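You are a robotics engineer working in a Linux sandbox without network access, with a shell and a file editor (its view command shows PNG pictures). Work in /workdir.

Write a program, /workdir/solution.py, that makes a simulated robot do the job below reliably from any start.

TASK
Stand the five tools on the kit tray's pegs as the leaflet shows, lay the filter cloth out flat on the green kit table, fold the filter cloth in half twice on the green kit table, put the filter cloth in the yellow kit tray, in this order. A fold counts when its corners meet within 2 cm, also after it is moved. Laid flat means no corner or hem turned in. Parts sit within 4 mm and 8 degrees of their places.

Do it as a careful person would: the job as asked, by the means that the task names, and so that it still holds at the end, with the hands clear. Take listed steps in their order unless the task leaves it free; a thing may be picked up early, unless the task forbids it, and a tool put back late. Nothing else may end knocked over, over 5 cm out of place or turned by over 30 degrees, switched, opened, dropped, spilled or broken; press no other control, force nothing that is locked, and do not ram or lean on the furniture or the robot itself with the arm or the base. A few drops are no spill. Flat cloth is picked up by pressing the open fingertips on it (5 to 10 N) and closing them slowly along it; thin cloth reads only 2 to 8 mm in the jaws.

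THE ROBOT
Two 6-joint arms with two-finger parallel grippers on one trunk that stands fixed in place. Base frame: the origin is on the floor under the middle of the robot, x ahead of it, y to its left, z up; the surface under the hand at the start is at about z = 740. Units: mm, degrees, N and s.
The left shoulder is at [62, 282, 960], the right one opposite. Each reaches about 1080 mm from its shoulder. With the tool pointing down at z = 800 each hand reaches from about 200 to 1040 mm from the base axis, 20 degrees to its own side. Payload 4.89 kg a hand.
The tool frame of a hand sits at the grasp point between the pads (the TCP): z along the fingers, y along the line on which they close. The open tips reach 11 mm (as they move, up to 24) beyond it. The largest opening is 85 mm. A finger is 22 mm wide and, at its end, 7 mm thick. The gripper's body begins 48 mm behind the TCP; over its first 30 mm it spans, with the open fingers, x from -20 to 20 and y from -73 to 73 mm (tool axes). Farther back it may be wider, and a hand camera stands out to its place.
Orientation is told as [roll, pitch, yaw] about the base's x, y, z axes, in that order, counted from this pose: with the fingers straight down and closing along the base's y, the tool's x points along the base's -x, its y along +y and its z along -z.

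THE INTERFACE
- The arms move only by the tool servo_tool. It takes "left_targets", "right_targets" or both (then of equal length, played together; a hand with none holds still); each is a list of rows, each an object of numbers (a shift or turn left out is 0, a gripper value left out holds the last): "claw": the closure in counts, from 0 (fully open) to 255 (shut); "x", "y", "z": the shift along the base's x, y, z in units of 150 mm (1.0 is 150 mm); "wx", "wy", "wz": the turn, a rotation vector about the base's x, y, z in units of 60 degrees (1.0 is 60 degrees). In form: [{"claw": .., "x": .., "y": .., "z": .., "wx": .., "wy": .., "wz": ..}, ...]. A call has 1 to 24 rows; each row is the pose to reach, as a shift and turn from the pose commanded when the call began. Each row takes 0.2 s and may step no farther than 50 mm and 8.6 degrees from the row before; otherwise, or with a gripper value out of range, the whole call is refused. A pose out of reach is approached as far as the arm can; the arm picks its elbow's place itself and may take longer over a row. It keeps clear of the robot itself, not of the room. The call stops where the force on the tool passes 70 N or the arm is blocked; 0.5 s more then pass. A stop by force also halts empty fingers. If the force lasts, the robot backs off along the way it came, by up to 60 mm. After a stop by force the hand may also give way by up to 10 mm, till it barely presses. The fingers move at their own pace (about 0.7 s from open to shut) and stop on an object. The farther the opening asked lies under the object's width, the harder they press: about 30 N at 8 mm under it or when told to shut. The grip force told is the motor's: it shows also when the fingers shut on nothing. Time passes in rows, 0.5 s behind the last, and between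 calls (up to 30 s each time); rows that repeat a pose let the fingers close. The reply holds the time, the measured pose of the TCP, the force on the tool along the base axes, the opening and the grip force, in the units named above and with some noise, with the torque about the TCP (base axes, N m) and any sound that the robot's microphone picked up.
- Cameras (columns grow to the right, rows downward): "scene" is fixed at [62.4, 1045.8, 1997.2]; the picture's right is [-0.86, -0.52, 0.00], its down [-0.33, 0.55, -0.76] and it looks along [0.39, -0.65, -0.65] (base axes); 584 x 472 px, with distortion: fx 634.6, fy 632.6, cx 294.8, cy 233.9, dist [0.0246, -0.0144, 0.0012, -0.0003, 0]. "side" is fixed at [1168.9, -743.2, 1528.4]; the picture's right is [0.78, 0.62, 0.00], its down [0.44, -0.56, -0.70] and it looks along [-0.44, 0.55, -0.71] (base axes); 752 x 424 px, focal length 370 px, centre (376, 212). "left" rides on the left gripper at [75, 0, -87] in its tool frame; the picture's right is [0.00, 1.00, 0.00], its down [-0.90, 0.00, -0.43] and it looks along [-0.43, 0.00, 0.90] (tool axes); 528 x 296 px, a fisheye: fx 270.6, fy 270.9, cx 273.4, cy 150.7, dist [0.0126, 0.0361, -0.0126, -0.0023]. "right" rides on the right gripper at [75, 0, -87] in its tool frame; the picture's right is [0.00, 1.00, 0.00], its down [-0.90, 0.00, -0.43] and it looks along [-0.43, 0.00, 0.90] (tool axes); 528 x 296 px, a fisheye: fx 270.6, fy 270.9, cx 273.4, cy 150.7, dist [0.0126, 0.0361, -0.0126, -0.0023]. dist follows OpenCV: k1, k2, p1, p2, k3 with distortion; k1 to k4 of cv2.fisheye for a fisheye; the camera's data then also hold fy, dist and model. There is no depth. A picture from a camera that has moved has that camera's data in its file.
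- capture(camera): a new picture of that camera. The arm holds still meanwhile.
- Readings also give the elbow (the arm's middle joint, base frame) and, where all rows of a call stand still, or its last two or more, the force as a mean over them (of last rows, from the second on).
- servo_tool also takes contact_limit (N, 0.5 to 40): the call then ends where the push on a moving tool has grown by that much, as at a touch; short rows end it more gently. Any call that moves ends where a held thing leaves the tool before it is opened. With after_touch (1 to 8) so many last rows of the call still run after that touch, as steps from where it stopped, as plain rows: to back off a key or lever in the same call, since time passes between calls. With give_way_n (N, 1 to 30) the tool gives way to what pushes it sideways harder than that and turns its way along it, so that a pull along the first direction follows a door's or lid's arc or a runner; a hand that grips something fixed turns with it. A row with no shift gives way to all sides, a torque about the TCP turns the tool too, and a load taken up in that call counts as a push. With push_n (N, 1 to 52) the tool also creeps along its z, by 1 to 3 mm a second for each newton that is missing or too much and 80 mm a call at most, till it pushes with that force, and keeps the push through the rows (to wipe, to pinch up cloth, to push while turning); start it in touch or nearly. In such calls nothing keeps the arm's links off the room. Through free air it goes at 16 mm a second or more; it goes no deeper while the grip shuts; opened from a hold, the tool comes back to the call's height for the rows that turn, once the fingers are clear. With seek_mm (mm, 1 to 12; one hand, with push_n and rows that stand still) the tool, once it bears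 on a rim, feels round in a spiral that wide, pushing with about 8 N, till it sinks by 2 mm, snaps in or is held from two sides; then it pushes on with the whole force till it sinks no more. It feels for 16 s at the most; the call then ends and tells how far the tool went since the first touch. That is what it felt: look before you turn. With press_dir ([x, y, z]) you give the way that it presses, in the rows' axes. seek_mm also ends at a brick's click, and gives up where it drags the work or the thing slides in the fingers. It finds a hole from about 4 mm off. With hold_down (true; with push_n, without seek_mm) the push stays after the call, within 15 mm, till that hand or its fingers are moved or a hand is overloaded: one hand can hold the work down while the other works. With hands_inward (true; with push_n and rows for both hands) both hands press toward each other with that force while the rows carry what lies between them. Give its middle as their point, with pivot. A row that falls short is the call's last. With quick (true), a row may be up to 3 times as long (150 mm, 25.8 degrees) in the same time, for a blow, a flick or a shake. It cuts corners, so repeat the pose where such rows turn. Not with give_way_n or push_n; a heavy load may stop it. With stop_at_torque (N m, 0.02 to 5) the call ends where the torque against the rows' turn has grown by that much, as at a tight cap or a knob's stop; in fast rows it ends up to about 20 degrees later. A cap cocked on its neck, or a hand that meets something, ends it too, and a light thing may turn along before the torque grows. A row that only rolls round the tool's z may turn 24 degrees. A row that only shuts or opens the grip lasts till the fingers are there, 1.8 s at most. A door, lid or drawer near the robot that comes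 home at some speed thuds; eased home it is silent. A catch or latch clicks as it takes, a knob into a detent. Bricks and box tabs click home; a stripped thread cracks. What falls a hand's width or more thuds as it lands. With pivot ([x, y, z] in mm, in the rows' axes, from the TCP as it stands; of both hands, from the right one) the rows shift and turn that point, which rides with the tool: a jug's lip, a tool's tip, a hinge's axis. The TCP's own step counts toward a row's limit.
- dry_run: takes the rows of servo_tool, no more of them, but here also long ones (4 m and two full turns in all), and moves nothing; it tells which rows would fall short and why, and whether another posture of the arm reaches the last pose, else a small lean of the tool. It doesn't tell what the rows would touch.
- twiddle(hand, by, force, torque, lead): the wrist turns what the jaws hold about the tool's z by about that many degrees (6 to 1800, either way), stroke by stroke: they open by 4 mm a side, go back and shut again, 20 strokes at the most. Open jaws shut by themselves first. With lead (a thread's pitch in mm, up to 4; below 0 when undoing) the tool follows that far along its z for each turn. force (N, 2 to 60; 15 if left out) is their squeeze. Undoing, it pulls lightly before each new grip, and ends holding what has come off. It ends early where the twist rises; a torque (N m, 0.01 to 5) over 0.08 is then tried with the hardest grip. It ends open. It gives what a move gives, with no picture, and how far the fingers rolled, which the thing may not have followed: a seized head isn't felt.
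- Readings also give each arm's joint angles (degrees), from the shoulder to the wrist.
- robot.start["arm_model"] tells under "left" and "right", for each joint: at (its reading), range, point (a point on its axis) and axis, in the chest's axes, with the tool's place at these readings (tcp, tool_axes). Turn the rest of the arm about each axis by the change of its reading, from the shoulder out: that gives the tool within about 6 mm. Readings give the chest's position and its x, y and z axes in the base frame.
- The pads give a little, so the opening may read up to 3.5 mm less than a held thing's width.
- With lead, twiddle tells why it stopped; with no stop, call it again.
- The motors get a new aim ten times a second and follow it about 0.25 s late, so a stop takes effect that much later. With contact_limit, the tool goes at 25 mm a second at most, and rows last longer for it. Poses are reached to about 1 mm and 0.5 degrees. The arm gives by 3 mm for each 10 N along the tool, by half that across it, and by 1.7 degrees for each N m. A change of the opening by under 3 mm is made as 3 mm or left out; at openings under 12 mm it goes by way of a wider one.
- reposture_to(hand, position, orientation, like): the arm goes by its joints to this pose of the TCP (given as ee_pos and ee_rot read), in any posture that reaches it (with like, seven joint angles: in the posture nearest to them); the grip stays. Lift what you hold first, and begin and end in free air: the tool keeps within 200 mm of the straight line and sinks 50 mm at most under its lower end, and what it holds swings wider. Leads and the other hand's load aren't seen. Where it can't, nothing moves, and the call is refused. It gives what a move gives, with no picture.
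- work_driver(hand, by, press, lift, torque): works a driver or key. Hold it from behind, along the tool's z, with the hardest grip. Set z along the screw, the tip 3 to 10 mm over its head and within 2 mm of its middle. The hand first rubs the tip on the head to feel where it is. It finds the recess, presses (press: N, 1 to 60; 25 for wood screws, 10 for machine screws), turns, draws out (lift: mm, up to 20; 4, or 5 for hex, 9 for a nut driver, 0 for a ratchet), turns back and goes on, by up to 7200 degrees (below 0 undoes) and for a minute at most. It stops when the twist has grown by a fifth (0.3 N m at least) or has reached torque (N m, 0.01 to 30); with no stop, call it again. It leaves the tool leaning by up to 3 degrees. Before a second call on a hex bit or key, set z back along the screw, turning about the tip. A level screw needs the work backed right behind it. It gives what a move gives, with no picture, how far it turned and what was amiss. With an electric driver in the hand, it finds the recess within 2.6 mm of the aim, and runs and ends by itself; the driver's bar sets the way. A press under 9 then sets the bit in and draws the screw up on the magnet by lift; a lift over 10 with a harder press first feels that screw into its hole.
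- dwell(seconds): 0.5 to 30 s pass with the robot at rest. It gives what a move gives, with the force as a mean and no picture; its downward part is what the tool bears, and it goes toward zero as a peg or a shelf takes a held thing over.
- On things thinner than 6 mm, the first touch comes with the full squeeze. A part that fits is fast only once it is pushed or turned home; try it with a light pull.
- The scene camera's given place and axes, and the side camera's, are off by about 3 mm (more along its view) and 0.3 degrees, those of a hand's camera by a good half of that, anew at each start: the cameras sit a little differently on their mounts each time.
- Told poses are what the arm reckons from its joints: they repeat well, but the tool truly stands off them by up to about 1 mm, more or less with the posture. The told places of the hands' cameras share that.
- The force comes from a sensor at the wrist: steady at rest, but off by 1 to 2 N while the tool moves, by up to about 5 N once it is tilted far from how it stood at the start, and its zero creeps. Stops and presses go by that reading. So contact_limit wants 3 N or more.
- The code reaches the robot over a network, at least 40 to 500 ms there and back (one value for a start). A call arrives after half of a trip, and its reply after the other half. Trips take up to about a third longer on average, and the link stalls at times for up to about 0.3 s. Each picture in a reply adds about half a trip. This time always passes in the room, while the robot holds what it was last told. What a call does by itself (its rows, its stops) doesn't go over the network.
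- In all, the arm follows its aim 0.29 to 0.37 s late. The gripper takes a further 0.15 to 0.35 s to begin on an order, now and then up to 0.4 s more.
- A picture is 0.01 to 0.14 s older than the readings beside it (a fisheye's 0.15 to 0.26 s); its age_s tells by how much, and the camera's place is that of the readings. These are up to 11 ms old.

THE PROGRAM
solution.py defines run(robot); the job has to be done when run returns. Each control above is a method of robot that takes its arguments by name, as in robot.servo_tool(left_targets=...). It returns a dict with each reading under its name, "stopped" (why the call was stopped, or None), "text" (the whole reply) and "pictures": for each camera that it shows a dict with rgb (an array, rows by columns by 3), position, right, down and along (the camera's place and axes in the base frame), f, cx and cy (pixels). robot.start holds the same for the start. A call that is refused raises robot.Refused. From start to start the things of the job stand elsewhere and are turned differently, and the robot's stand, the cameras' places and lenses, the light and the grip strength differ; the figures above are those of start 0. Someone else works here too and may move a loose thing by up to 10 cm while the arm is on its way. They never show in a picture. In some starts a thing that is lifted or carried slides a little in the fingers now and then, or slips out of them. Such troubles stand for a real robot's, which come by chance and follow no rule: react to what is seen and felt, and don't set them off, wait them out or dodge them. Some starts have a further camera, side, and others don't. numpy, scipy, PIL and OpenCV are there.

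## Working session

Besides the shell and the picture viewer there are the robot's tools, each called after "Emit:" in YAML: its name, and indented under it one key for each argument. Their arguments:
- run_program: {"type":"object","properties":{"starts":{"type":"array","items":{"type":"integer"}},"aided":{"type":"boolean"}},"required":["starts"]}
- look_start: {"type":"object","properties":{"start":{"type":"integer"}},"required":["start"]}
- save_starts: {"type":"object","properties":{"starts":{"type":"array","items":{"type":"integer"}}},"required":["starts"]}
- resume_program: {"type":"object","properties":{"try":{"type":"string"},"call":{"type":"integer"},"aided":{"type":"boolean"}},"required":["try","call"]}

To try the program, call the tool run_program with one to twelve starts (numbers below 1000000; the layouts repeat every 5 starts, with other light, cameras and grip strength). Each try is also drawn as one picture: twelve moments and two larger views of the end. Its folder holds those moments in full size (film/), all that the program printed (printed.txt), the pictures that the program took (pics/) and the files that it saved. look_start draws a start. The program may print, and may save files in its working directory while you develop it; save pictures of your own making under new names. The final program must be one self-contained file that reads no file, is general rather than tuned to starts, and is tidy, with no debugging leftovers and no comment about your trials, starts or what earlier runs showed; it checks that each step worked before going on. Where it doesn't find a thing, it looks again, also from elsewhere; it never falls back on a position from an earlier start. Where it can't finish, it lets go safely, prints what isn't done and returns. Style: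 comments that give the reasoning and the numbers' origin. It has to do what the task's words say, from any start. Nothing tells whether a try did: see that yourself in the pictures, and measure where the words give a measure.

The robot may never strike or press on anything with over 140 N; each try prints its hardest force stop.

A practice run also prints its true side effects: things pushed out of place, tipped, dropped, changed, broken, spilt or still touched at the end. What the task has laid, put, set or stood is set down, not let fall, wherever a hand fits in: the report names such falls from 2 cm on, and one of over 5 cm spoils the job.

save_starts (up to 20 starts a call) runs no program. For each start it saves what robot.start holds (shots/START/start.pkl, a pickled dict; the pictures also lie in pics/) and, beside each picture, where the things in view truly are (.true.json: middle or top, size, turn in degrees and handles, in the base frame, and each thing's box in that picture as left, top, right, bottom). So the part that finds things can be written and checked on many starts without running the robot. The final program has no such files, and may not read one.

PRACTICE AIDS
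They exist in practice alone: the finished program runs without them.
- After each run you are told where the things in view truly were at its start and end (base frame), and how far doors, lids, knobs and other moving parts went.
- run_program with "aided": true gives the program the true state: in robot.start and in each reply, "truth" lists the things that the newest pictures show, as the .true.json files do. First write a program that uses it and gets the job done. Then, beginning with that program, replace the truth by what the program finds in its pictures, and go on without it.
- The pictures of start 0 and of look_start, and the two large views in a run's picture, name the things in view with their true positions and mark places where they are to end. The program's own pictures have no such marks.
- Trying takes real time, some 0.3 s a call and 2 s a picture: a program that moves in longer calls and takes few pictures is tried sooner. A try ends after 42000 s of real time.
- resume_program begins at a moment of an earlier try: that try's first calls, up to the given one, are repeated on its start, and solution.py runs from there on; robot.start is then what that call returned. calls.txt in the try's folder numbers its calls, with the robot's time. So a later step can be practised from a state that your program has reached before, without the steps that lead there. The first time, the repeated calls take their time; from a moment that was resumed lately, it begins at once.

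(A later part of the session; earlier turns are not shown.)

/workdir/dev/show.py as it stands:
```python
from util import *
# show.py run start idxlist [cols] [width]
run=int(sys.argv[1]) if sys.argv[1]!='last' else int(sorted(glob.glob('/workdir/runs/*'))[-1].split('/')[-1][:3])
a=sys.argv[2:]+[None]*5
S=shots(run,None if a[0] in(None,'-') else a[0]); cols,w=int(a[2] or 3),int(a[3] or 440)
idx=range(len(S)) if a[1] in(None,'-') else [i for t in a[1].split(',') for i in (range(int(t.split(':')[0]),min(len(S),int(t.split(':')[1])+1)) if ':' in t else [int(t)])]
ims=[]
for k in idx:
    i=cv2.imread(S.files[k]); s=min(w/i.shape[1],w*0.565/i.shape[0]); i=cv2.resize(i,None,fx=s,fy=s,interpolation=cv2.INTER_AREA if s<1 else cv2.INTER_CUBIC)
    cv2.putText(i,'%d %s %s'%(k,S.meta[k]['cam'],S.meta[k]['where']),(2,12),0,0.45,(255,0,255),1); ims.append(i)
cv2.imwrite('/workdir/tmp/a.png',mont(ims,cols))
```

View /workdir/tmp/a.png

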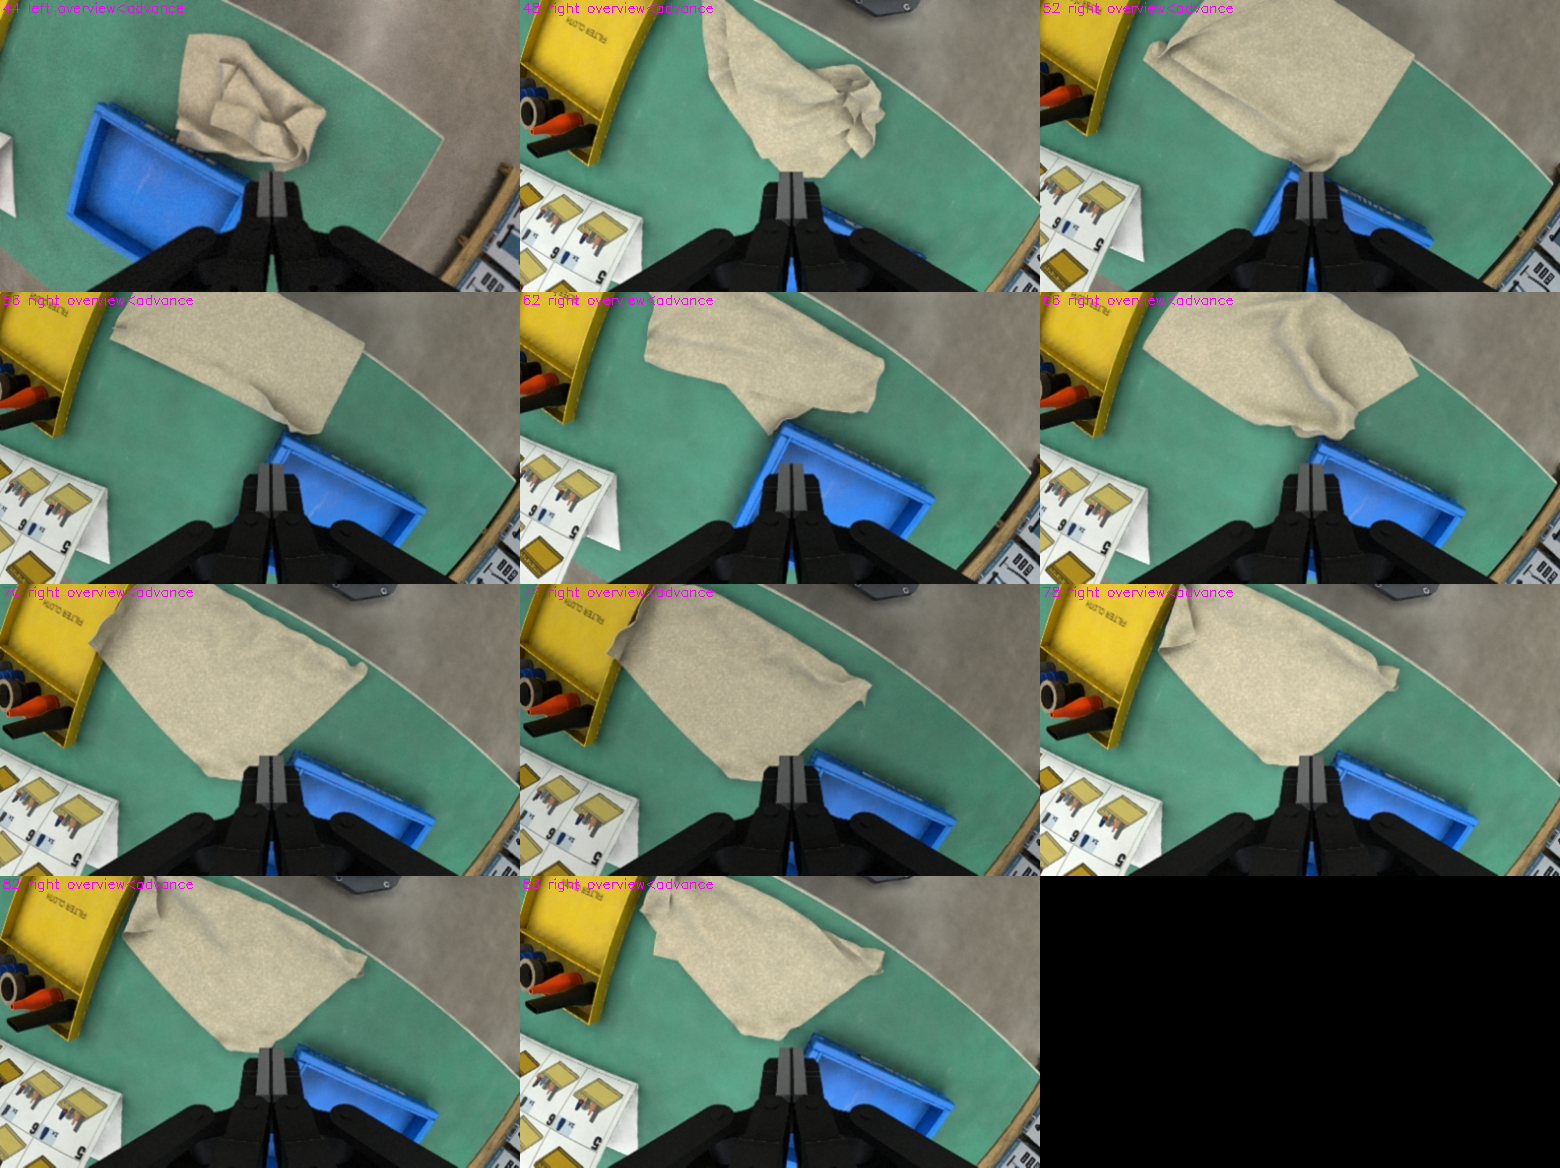

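```bash
cd /workdir && ls runs/041_start8/film | head -20
```

```text
00_0s.png
01_23s.png
02_66s.png
03_92s.png
04_115s.png
05_169s.png
06_211s.png
07_305s.png
08_378s.png
09_472s.png
10_654s.png
11_708s.png
```

```bash
cd /workdir && cp -r src old/src_041; cat dev/dbg.py; cat dev/ed.py; cat dev/m3.py; sed -n 150,166p runs/041_start8/calls.txt | cut -c1-200; grep -n "gauge_box" runs/041_start8/log.txt | cut -c1-160; python3 dev/show.py 41 8 41,42 2 780
```

```text
import time, pickle
T0=time.time()
class Spy:
    def __init__(s,r): s.r=r; s.start=r.start; s.Refused=r.Refused; s.log=open('log.txt','w',buffering=1); s.last=r.start; s.meta=[]; s.rig=None; s.n=0
    def where(s):
        import sys
        f=sys._getframe(2); n=[]
        while f and f.f_code.co_name!='run':
            if f.f_code.co_name not in('play','follow','move','shift','picture','<listcomp>','travel','travel_alone'): n.append(f.f_code.co_name)
            if isinstance(f.f_locals.get('self'),Rig): s.rig=f.f_locals['self']
            f=f.f_back
        return '<'.join(n[:2])
    def servo_tool(s,**k):
        if time.time()-T0>LIMIT: raise SystemError('dev time limit')
        r=s.last=s.r.servo_tool(**k); s.n+=1
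        t=' '.join('%s %s %s F%s g%.1f/%.0f'%(h[0].upper(),np.round(np.subtract(r[h+'_ee_pos'],[0,0,740]),1).tolist(),np.round(r[h+'_ee_rot']).astype(int).tolist(),np.round(r[h+'_contact_force']).astype(int).tolist(),r[h+'_finger_gap'],r[h+'_grasp_force']) for h in HANDS if h+'_targets' in k).replace(', ',',')
        extra=[l.replace('the force on the tool changed by as much as was asked','TOUCH').split('; the commanded')[0][:150] for l in r['text'].split('\n') if not l.startswith(('left_','right_','chest','time_s','left joints','right joints'))]
        print(s.n,'t%.0f/%d'%(r['time_s'],time.time()-T0),s.where(),t,*extra,file=s.log)
        return r
    def capture(s,camera):
        r=s.r.capture(camera=camera); s.n+=1; w=s.where()
        tr=r.get('truth'); tr=tr['things'] if isinstance(tr,dict) else tr
        s.truth=tr; c=[t for t in tr or [] if t['name']=='filter cloth']
        s.meta.append(dict(n=s.n,cam=camera,where=w,gap=s.last.get(camera+'_finger_gap'),truth=tr,state={k:v for k,v in s.last.items() if k.endswith(('ee_pos','ee_rot','gap','time_s'))},mount=s.rig.mount_error.get(camera) if s.rig else None))
        pickle.dump(s.meta,open('meta.pkl','wb'))
        print(s.n,'PIC',len(s.meta)-1,camera,w,*([str((np.array(c[0]['own_corners'])-[0,0,740]).astype(int).tolist()).replace(' ',''),c[0]['lies_open'],c[0]['top_z']-740] if c and SHOWCLOTH else []),file=s.log)
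        return r
    def __getattr__(s,n): return getattr(s.r,n)
SHOWCLOTH=True
LIMIT=1200
_print=print
SPY=None
def print(*a,**k):
    if 'file' in k or SPY is None: return _print(*a,**k)
    _print('#',*a,file=SPY.log)
    if len(a)==1 and ':' in str(a[0]):
        SEEN[a[0]]+=1
        if SEEN[a[0]]>=REPEAT: raise SystemError('repeated '+a[0])
SEEN=collections.Counter(); REPEAT=3
def setup(robot,tray,mount,survey=True):
    rig=Rig(spy(robot)); bench=Bench(rig); bench.tray.place=np.array(tray,float); bench.gauged=True
    rig.mount_error['right']=np.array(mount,float)
    if survey: bench.survey()
    return rig,bench
def spy(robot):
    global SPY,T0; T0=time.time()
    np.set_printoptions(precision=1,suppress=True,linewidth=200)
    SPY=Spy(robot); return SPY
def cloth(c='side'):
    SPY.capture(camera=c)
    for t in SPY.truth or []:
        if t['name']=='filter cloth': return np.array(t['own_corners'])
def edit(p,*pairs):
    p='/workdir/src/'+p.replace('src/',''); s=open(p).read()
    for a,b in pairs:
        if isinstance(a,tuple): i=s.index(a[0]); j=s.index(a[1],i) if a[1] else len(s); s=s[:i]+b+s[j:]
        else:
            assert s.count(a)==1,(a,s.count(a)); s=s.replace(a,b)
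    open(p,'w').write(s)
from mock import *
for bin in ((963,254,10),(950,227,4),(991,160,26),(932,172,1)):
  for sn in ((-109,36),(-109,-10),(0,134)):
    r,c=world(rect(*from_frame(bin,(-5,85)),160,190,bin[2]),bin); c.in_bin=True; print('== heap',bin,sn)
    snag=above(from_frame(bin,sn),20); st={'n':0}
    orig=r.servo_tool
    def servo(**k):
        if k.get('contact_limit')==TUG/2:
            k['left_targets']=k['left_targets'][:int(len(k['left_targets'])*0.6)]; d=orig(**k); d['stopped']='touch'; return d
        return orig(**k)
    def dwell(seconds):
        d=r.state(); st['n']+=1
        if st['n']%2: d['left_contact_force']=7*unit(snag-c.rig.tips('left'))
        return d
    r.servo_tool=servo; r.dwell=dwell
    c.empty_bin(); print(c.bench.bin.place)
150 270.5 s servo_tool
151 287.1 s servo_tool
152 288.4 s servo_tool
153 292.4 s servo_tool
154 296.4 s servo_tool
155 301.3 s servo_tool
156 305.3 s servo_tool
157 306.5 s servo_tool
158 308.0 s servo_tool
159 308.1 s capture
160 309.8 s servo_tool
161 309.8 s capture
162 311.9 s servo_tool
163 312.0 s capture
164 314.5 s servo_tool
165 314.5 s capture
166 320.1 s servo_tool
155:134 t245/741 gauge_box<empty_bin L [800.6,244.2,259.8] [0,0,0] F[1,0,0] g0.0/33 R [599.8,-520.2,249.6] [0,0,0] F[0,0,0] g0.0/34
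156:135 PIC 35 left gauge_box<empty_bin [[881,214,9],[935,151,23],[999,293,60],[906,338,1]] 0.19 85.0
157:136 t247/746 gauge_box<empty_bin L [800.8,104.7,259.5] [0,0,0] F[0,0,0] g0.0/34
158:137 PIC 36 left gauge_box<empty_bin [[881,214,9],[935,151,23],[999,293,60],[906,338,1]] 0.19 85.0
179:158 t308/1333 gauge_box<empty_bin L [799.4,241.6,259.9] [0,0,0] F[0,0,0] g0.0/30
180:159 PIC 41 left gauge_box<empty_bin [[693,127,4],[774,203,16],[795,324,1],[675,106,1]] 0.29 48.0
181:160 t310/1340 gauge_box<empty_bin L [799.8,102.2,259.8] [0,0,0] F[0,0,1] g0.0/30
182:161 PIC 42 left gauge_box<empty_bin [[693,127,4],[774,203,16],[795,324,1],[675,106,1]] 0.29 48.0
245:212 t434/2426 gauge_box<follow_boxes L [800.7,242.1,260.1] [0,0,0] F[0,0,1] g0.0/35 R [599.6,-519.8,250.7] [0,0,0] F[0,1,0] g0.0/23
246:213 PIC 57 left gauge_box<follow_boxes [[748,-257,20],[590,-269,-85],[589,77,-106],[751,48,1]] 0.58 36.0
247:214 t435/2434 gauge_box<follow_boxes L [800.4,102.2,260.0] [0,0,0] F[0,0,0] g0.0/34
248:215 PIC 58 left gauge_box<follow_boxes [[748,-257,20],[590,-269,-85],[589,77,-106],[751,48,1]] 0.58 36.0
```

View /workdir/tmp/a.png

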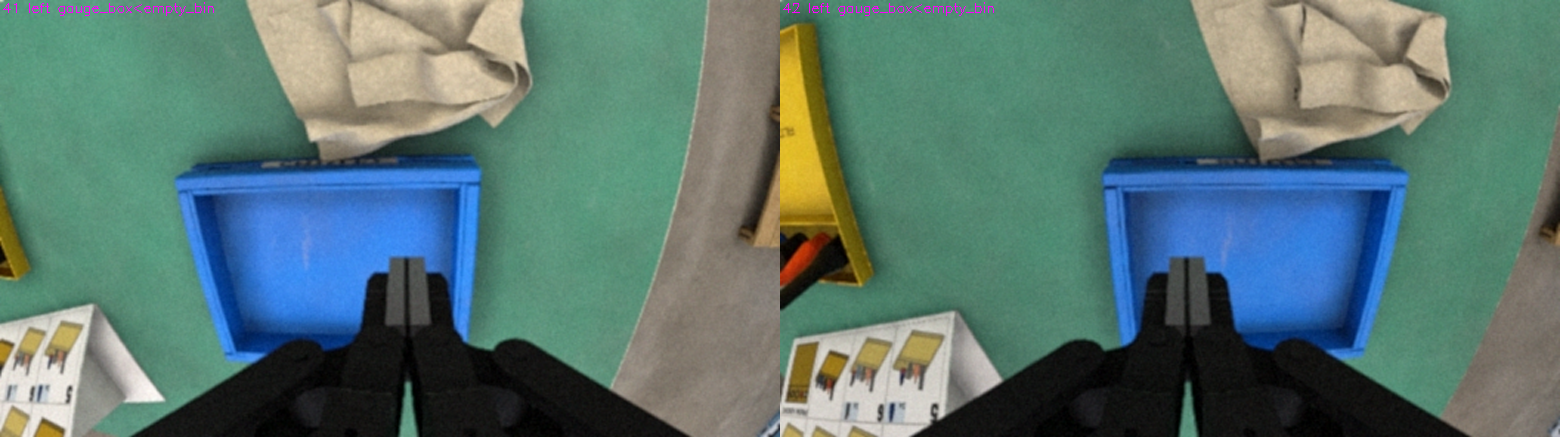

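```bash
cd /workdir && cat src/40_tools.py
```

```text
# --------------------------------------------------------------------------
# The tools.  Only the right hand reaches the pegs, so the left one sets
# down within its reach those that stand too far to the left.
# --------------------------------------------------------------------------
# Above the 1 to 2 N by which the force reading is off in motion.
TOUCH = 5.0
# A tool may slide down in the fingers by about this much and still be held.
SAG = 15.0
# Both hands reach this spot, and it is well away from the table's edge.
MEETING = np.array([780.0, -70.0])


class ToolWork:
    def __init__(self, bench):
        self.bench = bench
        self.rig = bench.rig
        self.held = None

    def wanted_yaw(self, tool):
        """The leaflet's view from above has the crevice tool's slot along the row, the upholstery tool's across."""
        return self.bench.tray.place[2] + (0.0 if tool.name == "upholstery tool" else 90.0)

    def grip_for(self, hand, tool):
        """The hand's rotation for the best grip on a standing tool; None if it can't reach or has no room.

        A flat tool is taken by its faces, which sets its yaw exactly.  A far one is reached by leaning
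        the hand about the line on which the fingers close, which leaves the pads upright.
        """
        pos = above(tool.place, tool.grip_height + self.bench.floor(tool.place))
        over = pos + (tool.height - tool.grip_height + 34) * UP
        way = self.bench.low_way(tool.place, MEETING, tool)
        farthest = above(max(way, key=lambda spot: dist(spot, arm_base(hand)[:2])), tool.grip_height + 20)
        yaws = outward(hand, pos) + np.arange(-90, 91, 15) if tool.round else tool.place[2] + np.array([0, 180])
        others = self.bench.obstacles(but=tool)
        grips = []
        for yaw, lean in itertools.product(yaws, range(0, 31, 5)):
            rot = facing(yaw, lean)
            if reach_margin(hand, over, rot) < 8 or reach_margin(hand, farthest, rot) < 16:
                continue
            room = clearance(others, *hand_spheres(pos, rot, tool.grip_width + 22))
            if room > (3 if hand == "right" and tool.place[1] > 0 else -3):
                # A leaning hand is wider, which on the way may force the tool up over its neighbours.
                room = min(room, *(clearance(others, *hand_spheres(above(spot, tool.grip_height + 14), rot, tool.grip_width))
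                                   for spot in way[:12]))
                grips.append((min(room, 14.0) - 0.2 * lean - 0.03 * abs(wrap(yaw - self.wanted_yaw(tool))), rot))
        return max(grips, key=lambda grip: grip[0], default=(0, None))[1]

    def free_spot(self, tool, near):
        """A bare place on the table that both hands reach."""
        spots = np.array([(x, y) for x in range(700, 820, 20) for y in range(-180, 61, 20)], float)
        spots = np.array([s for s in spots if all(reach_margin(h, above(s, 190), facing(0)) > 10 for h in HANDS)])
        return spots[np.argmax(np.minimum(self.bench.room(spots, but=tool), 120) - 0.05 * np.linalg.norm(spots - near, axis=1))]

    def holds(self, hand, tool):
        return abs(self.rig.gap(hand) - tool.grip_width) < 0.4 * tool.grip_width and self.rig.squeeze(hand) > 1

    def pick(self, hand, tool):
        """Take a standing tool and lift it clear."""
        rig, bench = self.rig, self.bench
        floor = bench.floor(tool.place)
        for _ in range(3):
            rot = self.grip_for(hand, tool)
            if rot is None:
                raise Beyond(f"the {tool.name} is out of the {hand} hand's reach")
            # From just over the tool it is seen once more, as it may have been moved meanwhile.
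            bench.travel_alone(hand, above(tool.place[:2] - 70 * tool_axes(rot)[:2, 2], floor + tool.height + 32), rot)
            views = [rig.picture(hand)]
            place = tool.fit(views, tool.place, floor=floor)
            if tool.match(views, tool.solid(place, floor)) < 0.5:
                raise Trouble(f"the {tool.name} is no longer where it was")
            moved, tool.place = dist(place[:2], tool.place[:2]), place
            if moved < 10:
                break
        if not tool.round:
            rot = yawed(wrap(tool.place[2] - yaw_of(rot), 180)) * rot
        rig.move(hand, above(tool.place, floor + tool.height + 28), rot, gap=tool.grip_width + 22)
        if rig.move(hand, above(tool.place, floor + tool.grip_height), contact_limit=TOUCH):
            raise Trouble(f"the fingers touched something on the way down to the {tool.name}")
        rig.jaws({hand: tool.opening(tool.grip_width)})
        if not self.holds(hand, tool):
            raise Trouble(f"the fingers missed the {tool.name}")
        self.held = hand

    def foot_in_hand(self, hand, tool, picture):
        """By how much the foot of a held tool has slid along the pads, as a shift on the table."""
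        pos, turned = self.rig.pos(hand), yawed(yaw_of(self.rig.rot(hand)))

        def solid(seat):
            rings = tool.rings @ Rotation.from_euler("y", seat[1], degrees=True).as_matrix().T
            return pos + (rings + [seat[0], 0, -tool.grip_height]) @ turned.as_matrix().T
        seat = climb(lambda s: class_counts(*silhouette(picture, solid(s))) @ tool.weights, [0, 0], [4, 4], 5)
        print(tool.name, "seat", seat, tool.match([picture], solid(seat)))  # DBG
        if abs(seat[1]) > 12 or abs(seat[0]) > 7:
            raise Trouble(f"the {tool.name} hangs askew in the {hand} hand")
        # The picture tells the shift to about 1.5 mm, so a lesser one is no news.
        return turned.apply([seat[0] * (abs(seat[0]) > 2.5), 0, 0])[:2]

    def carry(self, hand, tool, spots, yaw, last=0.0, least=14.0):
        """Take the held tool to some spots in turn and bring the hand to a yaw.

        Its foot stays as low as clears everything, so that it has little way to fall and to roll if it slips.
        """
        rig = self.rig
        start, rot = rig.aim[hand]
        obstacles = self.bench.obstacles(but=tool)
        spots = np.vstack([self.bench.low_way(start, spots[0], tool), *spots[1:]])
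        # The hand turns where there is most room.
        shares = np.r_[0.0, np.clip(self.bench.room(spots[1:], but=tool), 15, 100).cumsum()]
        rots = [yawed(wrap(yaw - yaw_of(rot)) * share / shares[-1]) * rot for share in shares]

        def lowest(spot, rot):
            for foot in np.arange(least, 160.0, 6.0) + self.bench.floor(spot):
                load = tool.solid(np.r_[spot, yaw_of(rot)], foot)[:, ::2].reshape(-1, 3)
                load = np.vstack([load, (load[:12] + above(spot, foot)) / 2])
                hand_room = clearance(obstacles, *hand_spheres(above(spot, foot + tool.grip_height), rot, rig.gap(hand)))
                if min(clearance(obstacles, load - SAG * UP, 0.0), hand_room) > 4:
                    break
            return foot
        feet = np.array([lowest(spot, rot) for spot, rot in zip(spots, rots)])
        feet = ndimage.maximum_filter1d(np.r_[feet[:-1], max(feet[-1], last)], 3)
        feet = (feet - 14.0 * np.abs(np.subtract.outer(range(len(feet)), range(len(feet))))).max(axis=1)
        way = [(above(spot, foot + tool.grip_height), rot) for spot, foot, rot in zip(spots, feet, rots)]
        stopped = rig.follow({hand: [(pos, within_reach(hand, pos, rot)) for pos, rot in way]}, speed=145)
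        if stopped or not self.holds(hand, tool):
            raise Trouble(stopped or f"the {tool.name} has left the {hand} hand")

    def let_go(self, hand, tool):
        """Open by a little only, as neighbours may stand close, and rise clear of the tool."""
        self.held = None
        self.rig.jaws({hand: min(max(self.rig.gap(hand), tool.grip_width) + 10, MAX_GAP)})
        pos = self.rig.aim[hand][0] + (tool.height - tool.grip_height + 45) * UP
        self.rig.move(hand, pos, within_reach(hand, pos, self.rig.aim[hand][1]), speed=150)

    def set_down(self, hand, tool, spot, yaw, **how):
        self.carry(hand, tool, [spot], yaw, **how)
        self.rig.move(hand, above(spot, tool.grip_height - 8), speed=25, contact_limit=TOUCH)
        self.let_go(hand, tool)
        tool.place = np.r_[spot, yaw]

    def pass_over(self, tool):
        """The left hand stands the tool within the right one's reach."""
        self.pick("left", tool)
        yaw = yaw_of(self.rig.aim["left"][1])
        if tool_axes(self.rig.aim["left"][1])[2, 2] < -0.99 and not tool.round:
            yaw += wrap(self.wanted_yaw(tool) - yaw, 180)
        self.set_down("left", tool, self.free_spot(tool, MEETING), yaw)

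    def put_on_peg(self, tool):
        rig, bench = self.rig, self.bench
        self.pick("right", tool)
        yaw, peg = self.wanted_yaw(tool), bench.peg(tool)
        ahead = heading(bench.tray.place[2])
        # With the peg off to one side of the fingers, one picture shows both it and the held tool.
        spots = [peg - 75 * ahead] if tool.name != "upholstery tool" else [peg - 85 * ahead + 10 * left_of(ahead),
                                                                           peg - 85 * ahead - 30 * left_of(ahead),
                                                                           peg - 65 * left_of(ahead)]
        spots[-1] = spots[-1] + 25 * heading(yaw)
        self.carry("right", tool, spots, yaw, last=TRAY_WALL + SAG + 5)
        picture = rig.picture("right")
        aim = peg - self.foot_in_hand("right", tool, picture)
        found = find_peg(picture, peg)
        print(tool.name, "peg", None if found is None else found - peg)  # DBG
        if found is None or dist(found, peg) > 3:
            bench.gauged = False
            raise Trouble("the peg is no longer where it was")
        self.feel_onto_peg(tool, aim)
        doubtful = tool.soft or rig.pos("right")[2] > TABLE_Z + TRAY_FLOOR + tool.grip_height + 2
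        self.let_go("right", tool)
        tool.place = np.r_[peg, yaw]
        if doubtful:
            self.press_home(tool)

    def press_home(self, tool):
        """Push a tool down on its peg with the fingertips, which also tells whether it is seated."""
        rig = self.rig
        gap = max(2 * tool.rings[-1, :, 1].max() - 16, 0.0)
        seated, rot = tips_at(above(tool.place, TRAY_FLOOR + tool.height), facing(tool.place[2]), gap)
        rig.move("right", seated + (PEG_TOP + 3) * UP, rot)
        rig.jaws({"right": gap})
        rig.move("right", seated - 6 * UP, speed=20, contact_limit=2 * TOUCH)
        proud = rig.pos("right")[2] - seated[2]
        print("proud", proud)  # DBG
        rig.shift("right", 25 * UP)
        if proud > 3:
            raise Trouble(f"the {tool.name} sticks on its peg")

    def feel_onto_peg(self, tool, aim):
        """Lower the held tool over its peg, which it fits to little more than 1 mm.

        The tray is loose and would follow a rubbing search.  So if the socket's rim lands on the peg, the
        tool is lifted and put down again a little aside, first along the pads, which don't centre it.
        """
        rig = self.rig
        hover, rot = tool.grip_height + TRAY_WALL + SAG, rig.aim["right"][1]
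        for aside in [(0, 0), (1.6, 0), (-1.6, 0), (0.8, 1.4), (-0.8, -1.4), (0.8, -1.4), (-0.8, 1.4), (3.2, 0), (-3.2, 0)]:
            spot = from_frame(np.r_[aim, yaw_of(rot)], aside)
            stopped = rig.follow({"right": [(above(rig.aim["right"][0], hover), rot), (above(spot, hover), rot)]}, speed=130)
            rig.aim["right"] = (rig.pos("right"), rot)
            gap = rig.gap("right")
            rig.move("right", above(spot, tool.grip_height - 4), speed=20, contact_limit=TOUCH)
            if stopped or not self.holds("right", tool):
                raise Trouble(stopped or f"the {tool.name} has left the right hand")
            hover = rig.pos("right")[2] - TABLE_Z + 3
            print("tap", aside, hover - 3 - tool.grip_height)  # DBG
            # A rubber socket rubs from some 3 mm down the peg, which rounds it and so spreads the jaws.
            sunk = PEG_TOP + tool.grip_height + 3 - hover
            if sunk > 5 or tool.soft and (rig.gap("right") > gap + 1 or sunk > 2 and aside == (0, 0)):
                if tool.soft:
                    rig.move("right", above(spot, tool.grip_height + TRAY_FLOOR), speed=20, contact_limit=4 * TOUCH)
                return
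        raise Trouble(f"the {tool.name} does not go onto its peg")

    # ---- a tool that has fallen over ----

    def plan_raising(self, tool):
        """A grip on a fallen tool's socket and the way to where it is set down: (hand, waypoints, upright).

        The hand leans toward the tool's mouth, so that a quarter turn stands the tool up and leaves the
        hand leaning the other way.  Where no arm can do that, the tool is first laid down at a better place.
        """
        rot, foot = resting(tool.rings, tool.place)
        axis = rot[:, 2]
        socket = foot + 21 * axis + self.bench.floor(tool.place) * UP
        across = unit(np.cross(UP, axis))
        obstacles = self.bench.obstacles(but=tool)
        table = [((self.bench.front + 400, 0, 0), np.array([400.0, 1000.0]), 0.0)]
        spot = self.free_spot(tool, (730, -110))
        raised = Rotation.from_rotvec(-across * np.arccos(axis[2]))
        plans = []
        for hand, lean, side, roll in itertools.product(HANDS, (45, 35, 25, 0, -25, -45), (1, -1), (0, 15, -15)):
            along = Rotation.from_rotvec(across * (90 + lean), degrees=True).apply(axis)
            axes = np.array([np.cross(side * across, along), side * across, along]).T
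            grip = Rotation.from_rotvec(axis * roll, degrees=True) * Rotation.from_matrix(axes @ TOOL_AXES)
            # The socket's middle lies 9 mm up the pads, which keeps the tips off the table.
            pos = socket - (14 + 0.3 * abs(roll)) * tool_axes(grip)[:, 2]
            lifted = pos + 60 * UP
            room = clearance(obstacles, *hand_spheres(pos, grip, 54))
            if min(reach_margin(hand, p, grip) for p in (pos, lifted)) < 4 or room < -4:
                continue
            for upright, yaw, high in itertools.product((True, False), range(-180, 180, 20), (0, 130)):
                turn = yawed(yaw) * (raised if upright else Rotation.identity())
                if (lean < 25 or roll) if upright else abs(wrap(bearing(turn.apply(axis)) - 180)) > 100:
                    continue
                end = above(spot, 21 if upright else 19) + turn.apply(pos - socket)
                cost = (300 * (not upright) + abs(lean - 45 * upright) + 3 * abs(roll) + 0.2 * abs(yaw) - 10 * min(room, 6)
                        + 0.1 * np.degrees(grip.magnitude()) + high)
                plans.append((cost, hand, [(pos, grip), (lifted + high * UP, grip),
                                           (np.r_[end[:2], lifted[2] + high], turn * grip), (end, turn * grip)], upright))
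        for _, hand, way, upright in sorted(plans, key=lambda plan: plan[0]):
            load = way[0][1].inv().apply(socket + np.outer([0, 0.5, 1], (tool.height - 21) * axis) - way[0][0])
            if reach_margin(hand, *way[-1]) > 4 and all(
                    reach_margin(hand, pos, rot) > 4 and clearance(obstacles + table, *hand_spheres(pos, rot, 50)) > 0
                    and clearance(obstacles, pos + rot.apply(load), 20.0) > 5 for pos, rot in poses_along(way[1:])):
                return hand, way, upright
        raise Beyond(f"the fallen {tool.name} is out of reach")

    def raise_fallen(self, tool):
        rig, bench = self.rig, self.bench
        middle = from_frame(tool.place, [0.4 * tool.height, 0])
        hand = min(HANDS, key=lambda h: dist(middle, arm_base(h)[:2]))
        views = []
        for aside in (-70, 70):
            pos = above(middle + [0, aside], 170)
            bench.travel_alone(hand, pos, within_reach(hand, pos, facing(0)))
            views.append(rig.picture(hand))
        tool.place = None
        tool.place = bench.find_tool(tool, views)
        if tool.place is None or len(tool.place) == 3:
            return
        hand, (grip, lifted, over, end), upright = self.plan_raising(tool)
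        bench.travel_alone(hand, *lifted, gap=54)
        rig.move(hand, grip[0] + 32 * UP)
        if rig.move(hand, *grip, contact_limit=TOUCH) and dist(rig.pos(hand), grip[0]) > 6:
            raise Trouble(f"the fingers touched something on the way down to the fallen {tool.name}")
        rig.jaws({hand: 0.0})
        if not (18 if tool.soft else 28) < rig.gap(hand) < 48:
            raise Trouble(f"the fingers missed the fallen {tool.name}")
        stopped = rig.follow({hand: [lifted, over, (end[0] + 18 * UP, end[1])]}, speed=140)
        if stopped:
            raise Trouble(stopped)
        rig.move(hand, end[0] - 12 * UP, speed=25, contact_limit=TOUCH)
        self.withdraw(hand, 60.0)
        bench.survey(1)

    def withdraw(self, hand, gap):
        """Open the fingers, draw them back along their length and rise."""
        self.rig.jaws({hand: min(gap, MAX_GAP)})
        pos, rot = self.rig.aim[hand]
        back = pos - 50 * tool_axes(rot)[:, 2] + 10 * UP
        self.rig.follow({hand: [(p, within_reach(hand, p, rot)) for p, _ in
                                poses_along([(pos, rot), (back, rot), (above(back, max(back[2] - TABLE_Z, 170)), rot)])]})

    # ---- the whole step ----

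    def misplaced(self):
        """Look at the row from two sides; gives the tools that are not seen on their pegs as wanted."""
        bench, views = self.bench, []
        for aside in (-60, 60):
            pos = above(from_frame(bench.tray.place, (75, aside)), 200)
            bench.travel_alone("right", pos, within_reach("right", pos, facing(bench.tray.place[2])))
            views.append(self.rig.picture("right"))
        wanted = np.array([np.r_[bench.peg(tool), self.wanted_yaw(tool)] for tool in bench.tools])
        places = np.array([tool.fit(views, guess, step=4.0, floor=TRAY_FLOOR) for tool, guess in zip(bench.tools, wanted)])
        # What all tools are off by in common is the tray's shift, or the camera's.
        offs = places - wanted - np.median(places - wanted, axis=0)
        print("offs", offs.round(1).tolist(), [round(t.match(views, t.solid(p, TRAY_FLOOR)), 2) for t, p in zip(bench.tools, places)])  # DBG
        return [tool for tool, place, off in zip(bench.tools, places, offs)
                if tool.match(views, tool.solid(place, TRAY_FLOOR)) < 0.35 or np.hypot(*off[:2]) > 6 or abs(off[2]) > 9]

    def recover(self, tool):
        """Set down what a hand still holds, to take it anew; else free the hands and look at everything."""
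        rig, hand = self.rig, self.held
        if hand is not None and self.holds(hand, tool):
            return self.set_down(hand, tool, self.free_spot(tool, MEETING), yaw_of(rig.aim[hand][1]), least=SAG + 7)
        self.held = None
        for hand in HANDS:
            if rig.pos(hand)[2] < TABLE_Z + 160:
                self.withdraw(hand, rig.gap(hand) + 12)
        self.bench.survey()

    def stand(self, tool):
        """Work on a tool until it is on its peg, or can't be found or reached."""
        troubled, in_vain = False, 0
        for _ in range(24):
            try:
                if troubled:
                    self.recover(tool)
                troubled = False
                if tool.place is None:
                    self.bench.survey(len(LOOKOUTS))
                    if tool.place is None:
                        raise Beyond(f"the {tool.name} is not in sight")
                elif not self.bench.gauged:
                    self.bench.gauge_tray()
                elif len(tool.place) > 3:
                    self.raise_fallen(tool)
                elif self.grip_for("right", tool) is None:
                    self.pass_over(tool)
                else:
                    return self.put_on_peg(tool)
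            except Trouble as trouble:
                print(f"{tool.name}: {trouble}")
                troubled = True
                in_vain += isinstance(trouble, Beyond)
                if in_vain == 2:
                    break
        self.recover(tool)

    def stand_all(self):
        """Stand the tools on their pegs in the leaflet's order; gives those with which that failed."""
        todo = self.bench.tools
        for again in (False, True):
            if again:
                self.bench.survey()
            for tool in todo:
                self.stand(tool)
            todo = self.misplaced()
            if not todo:
                break
        return todo
```

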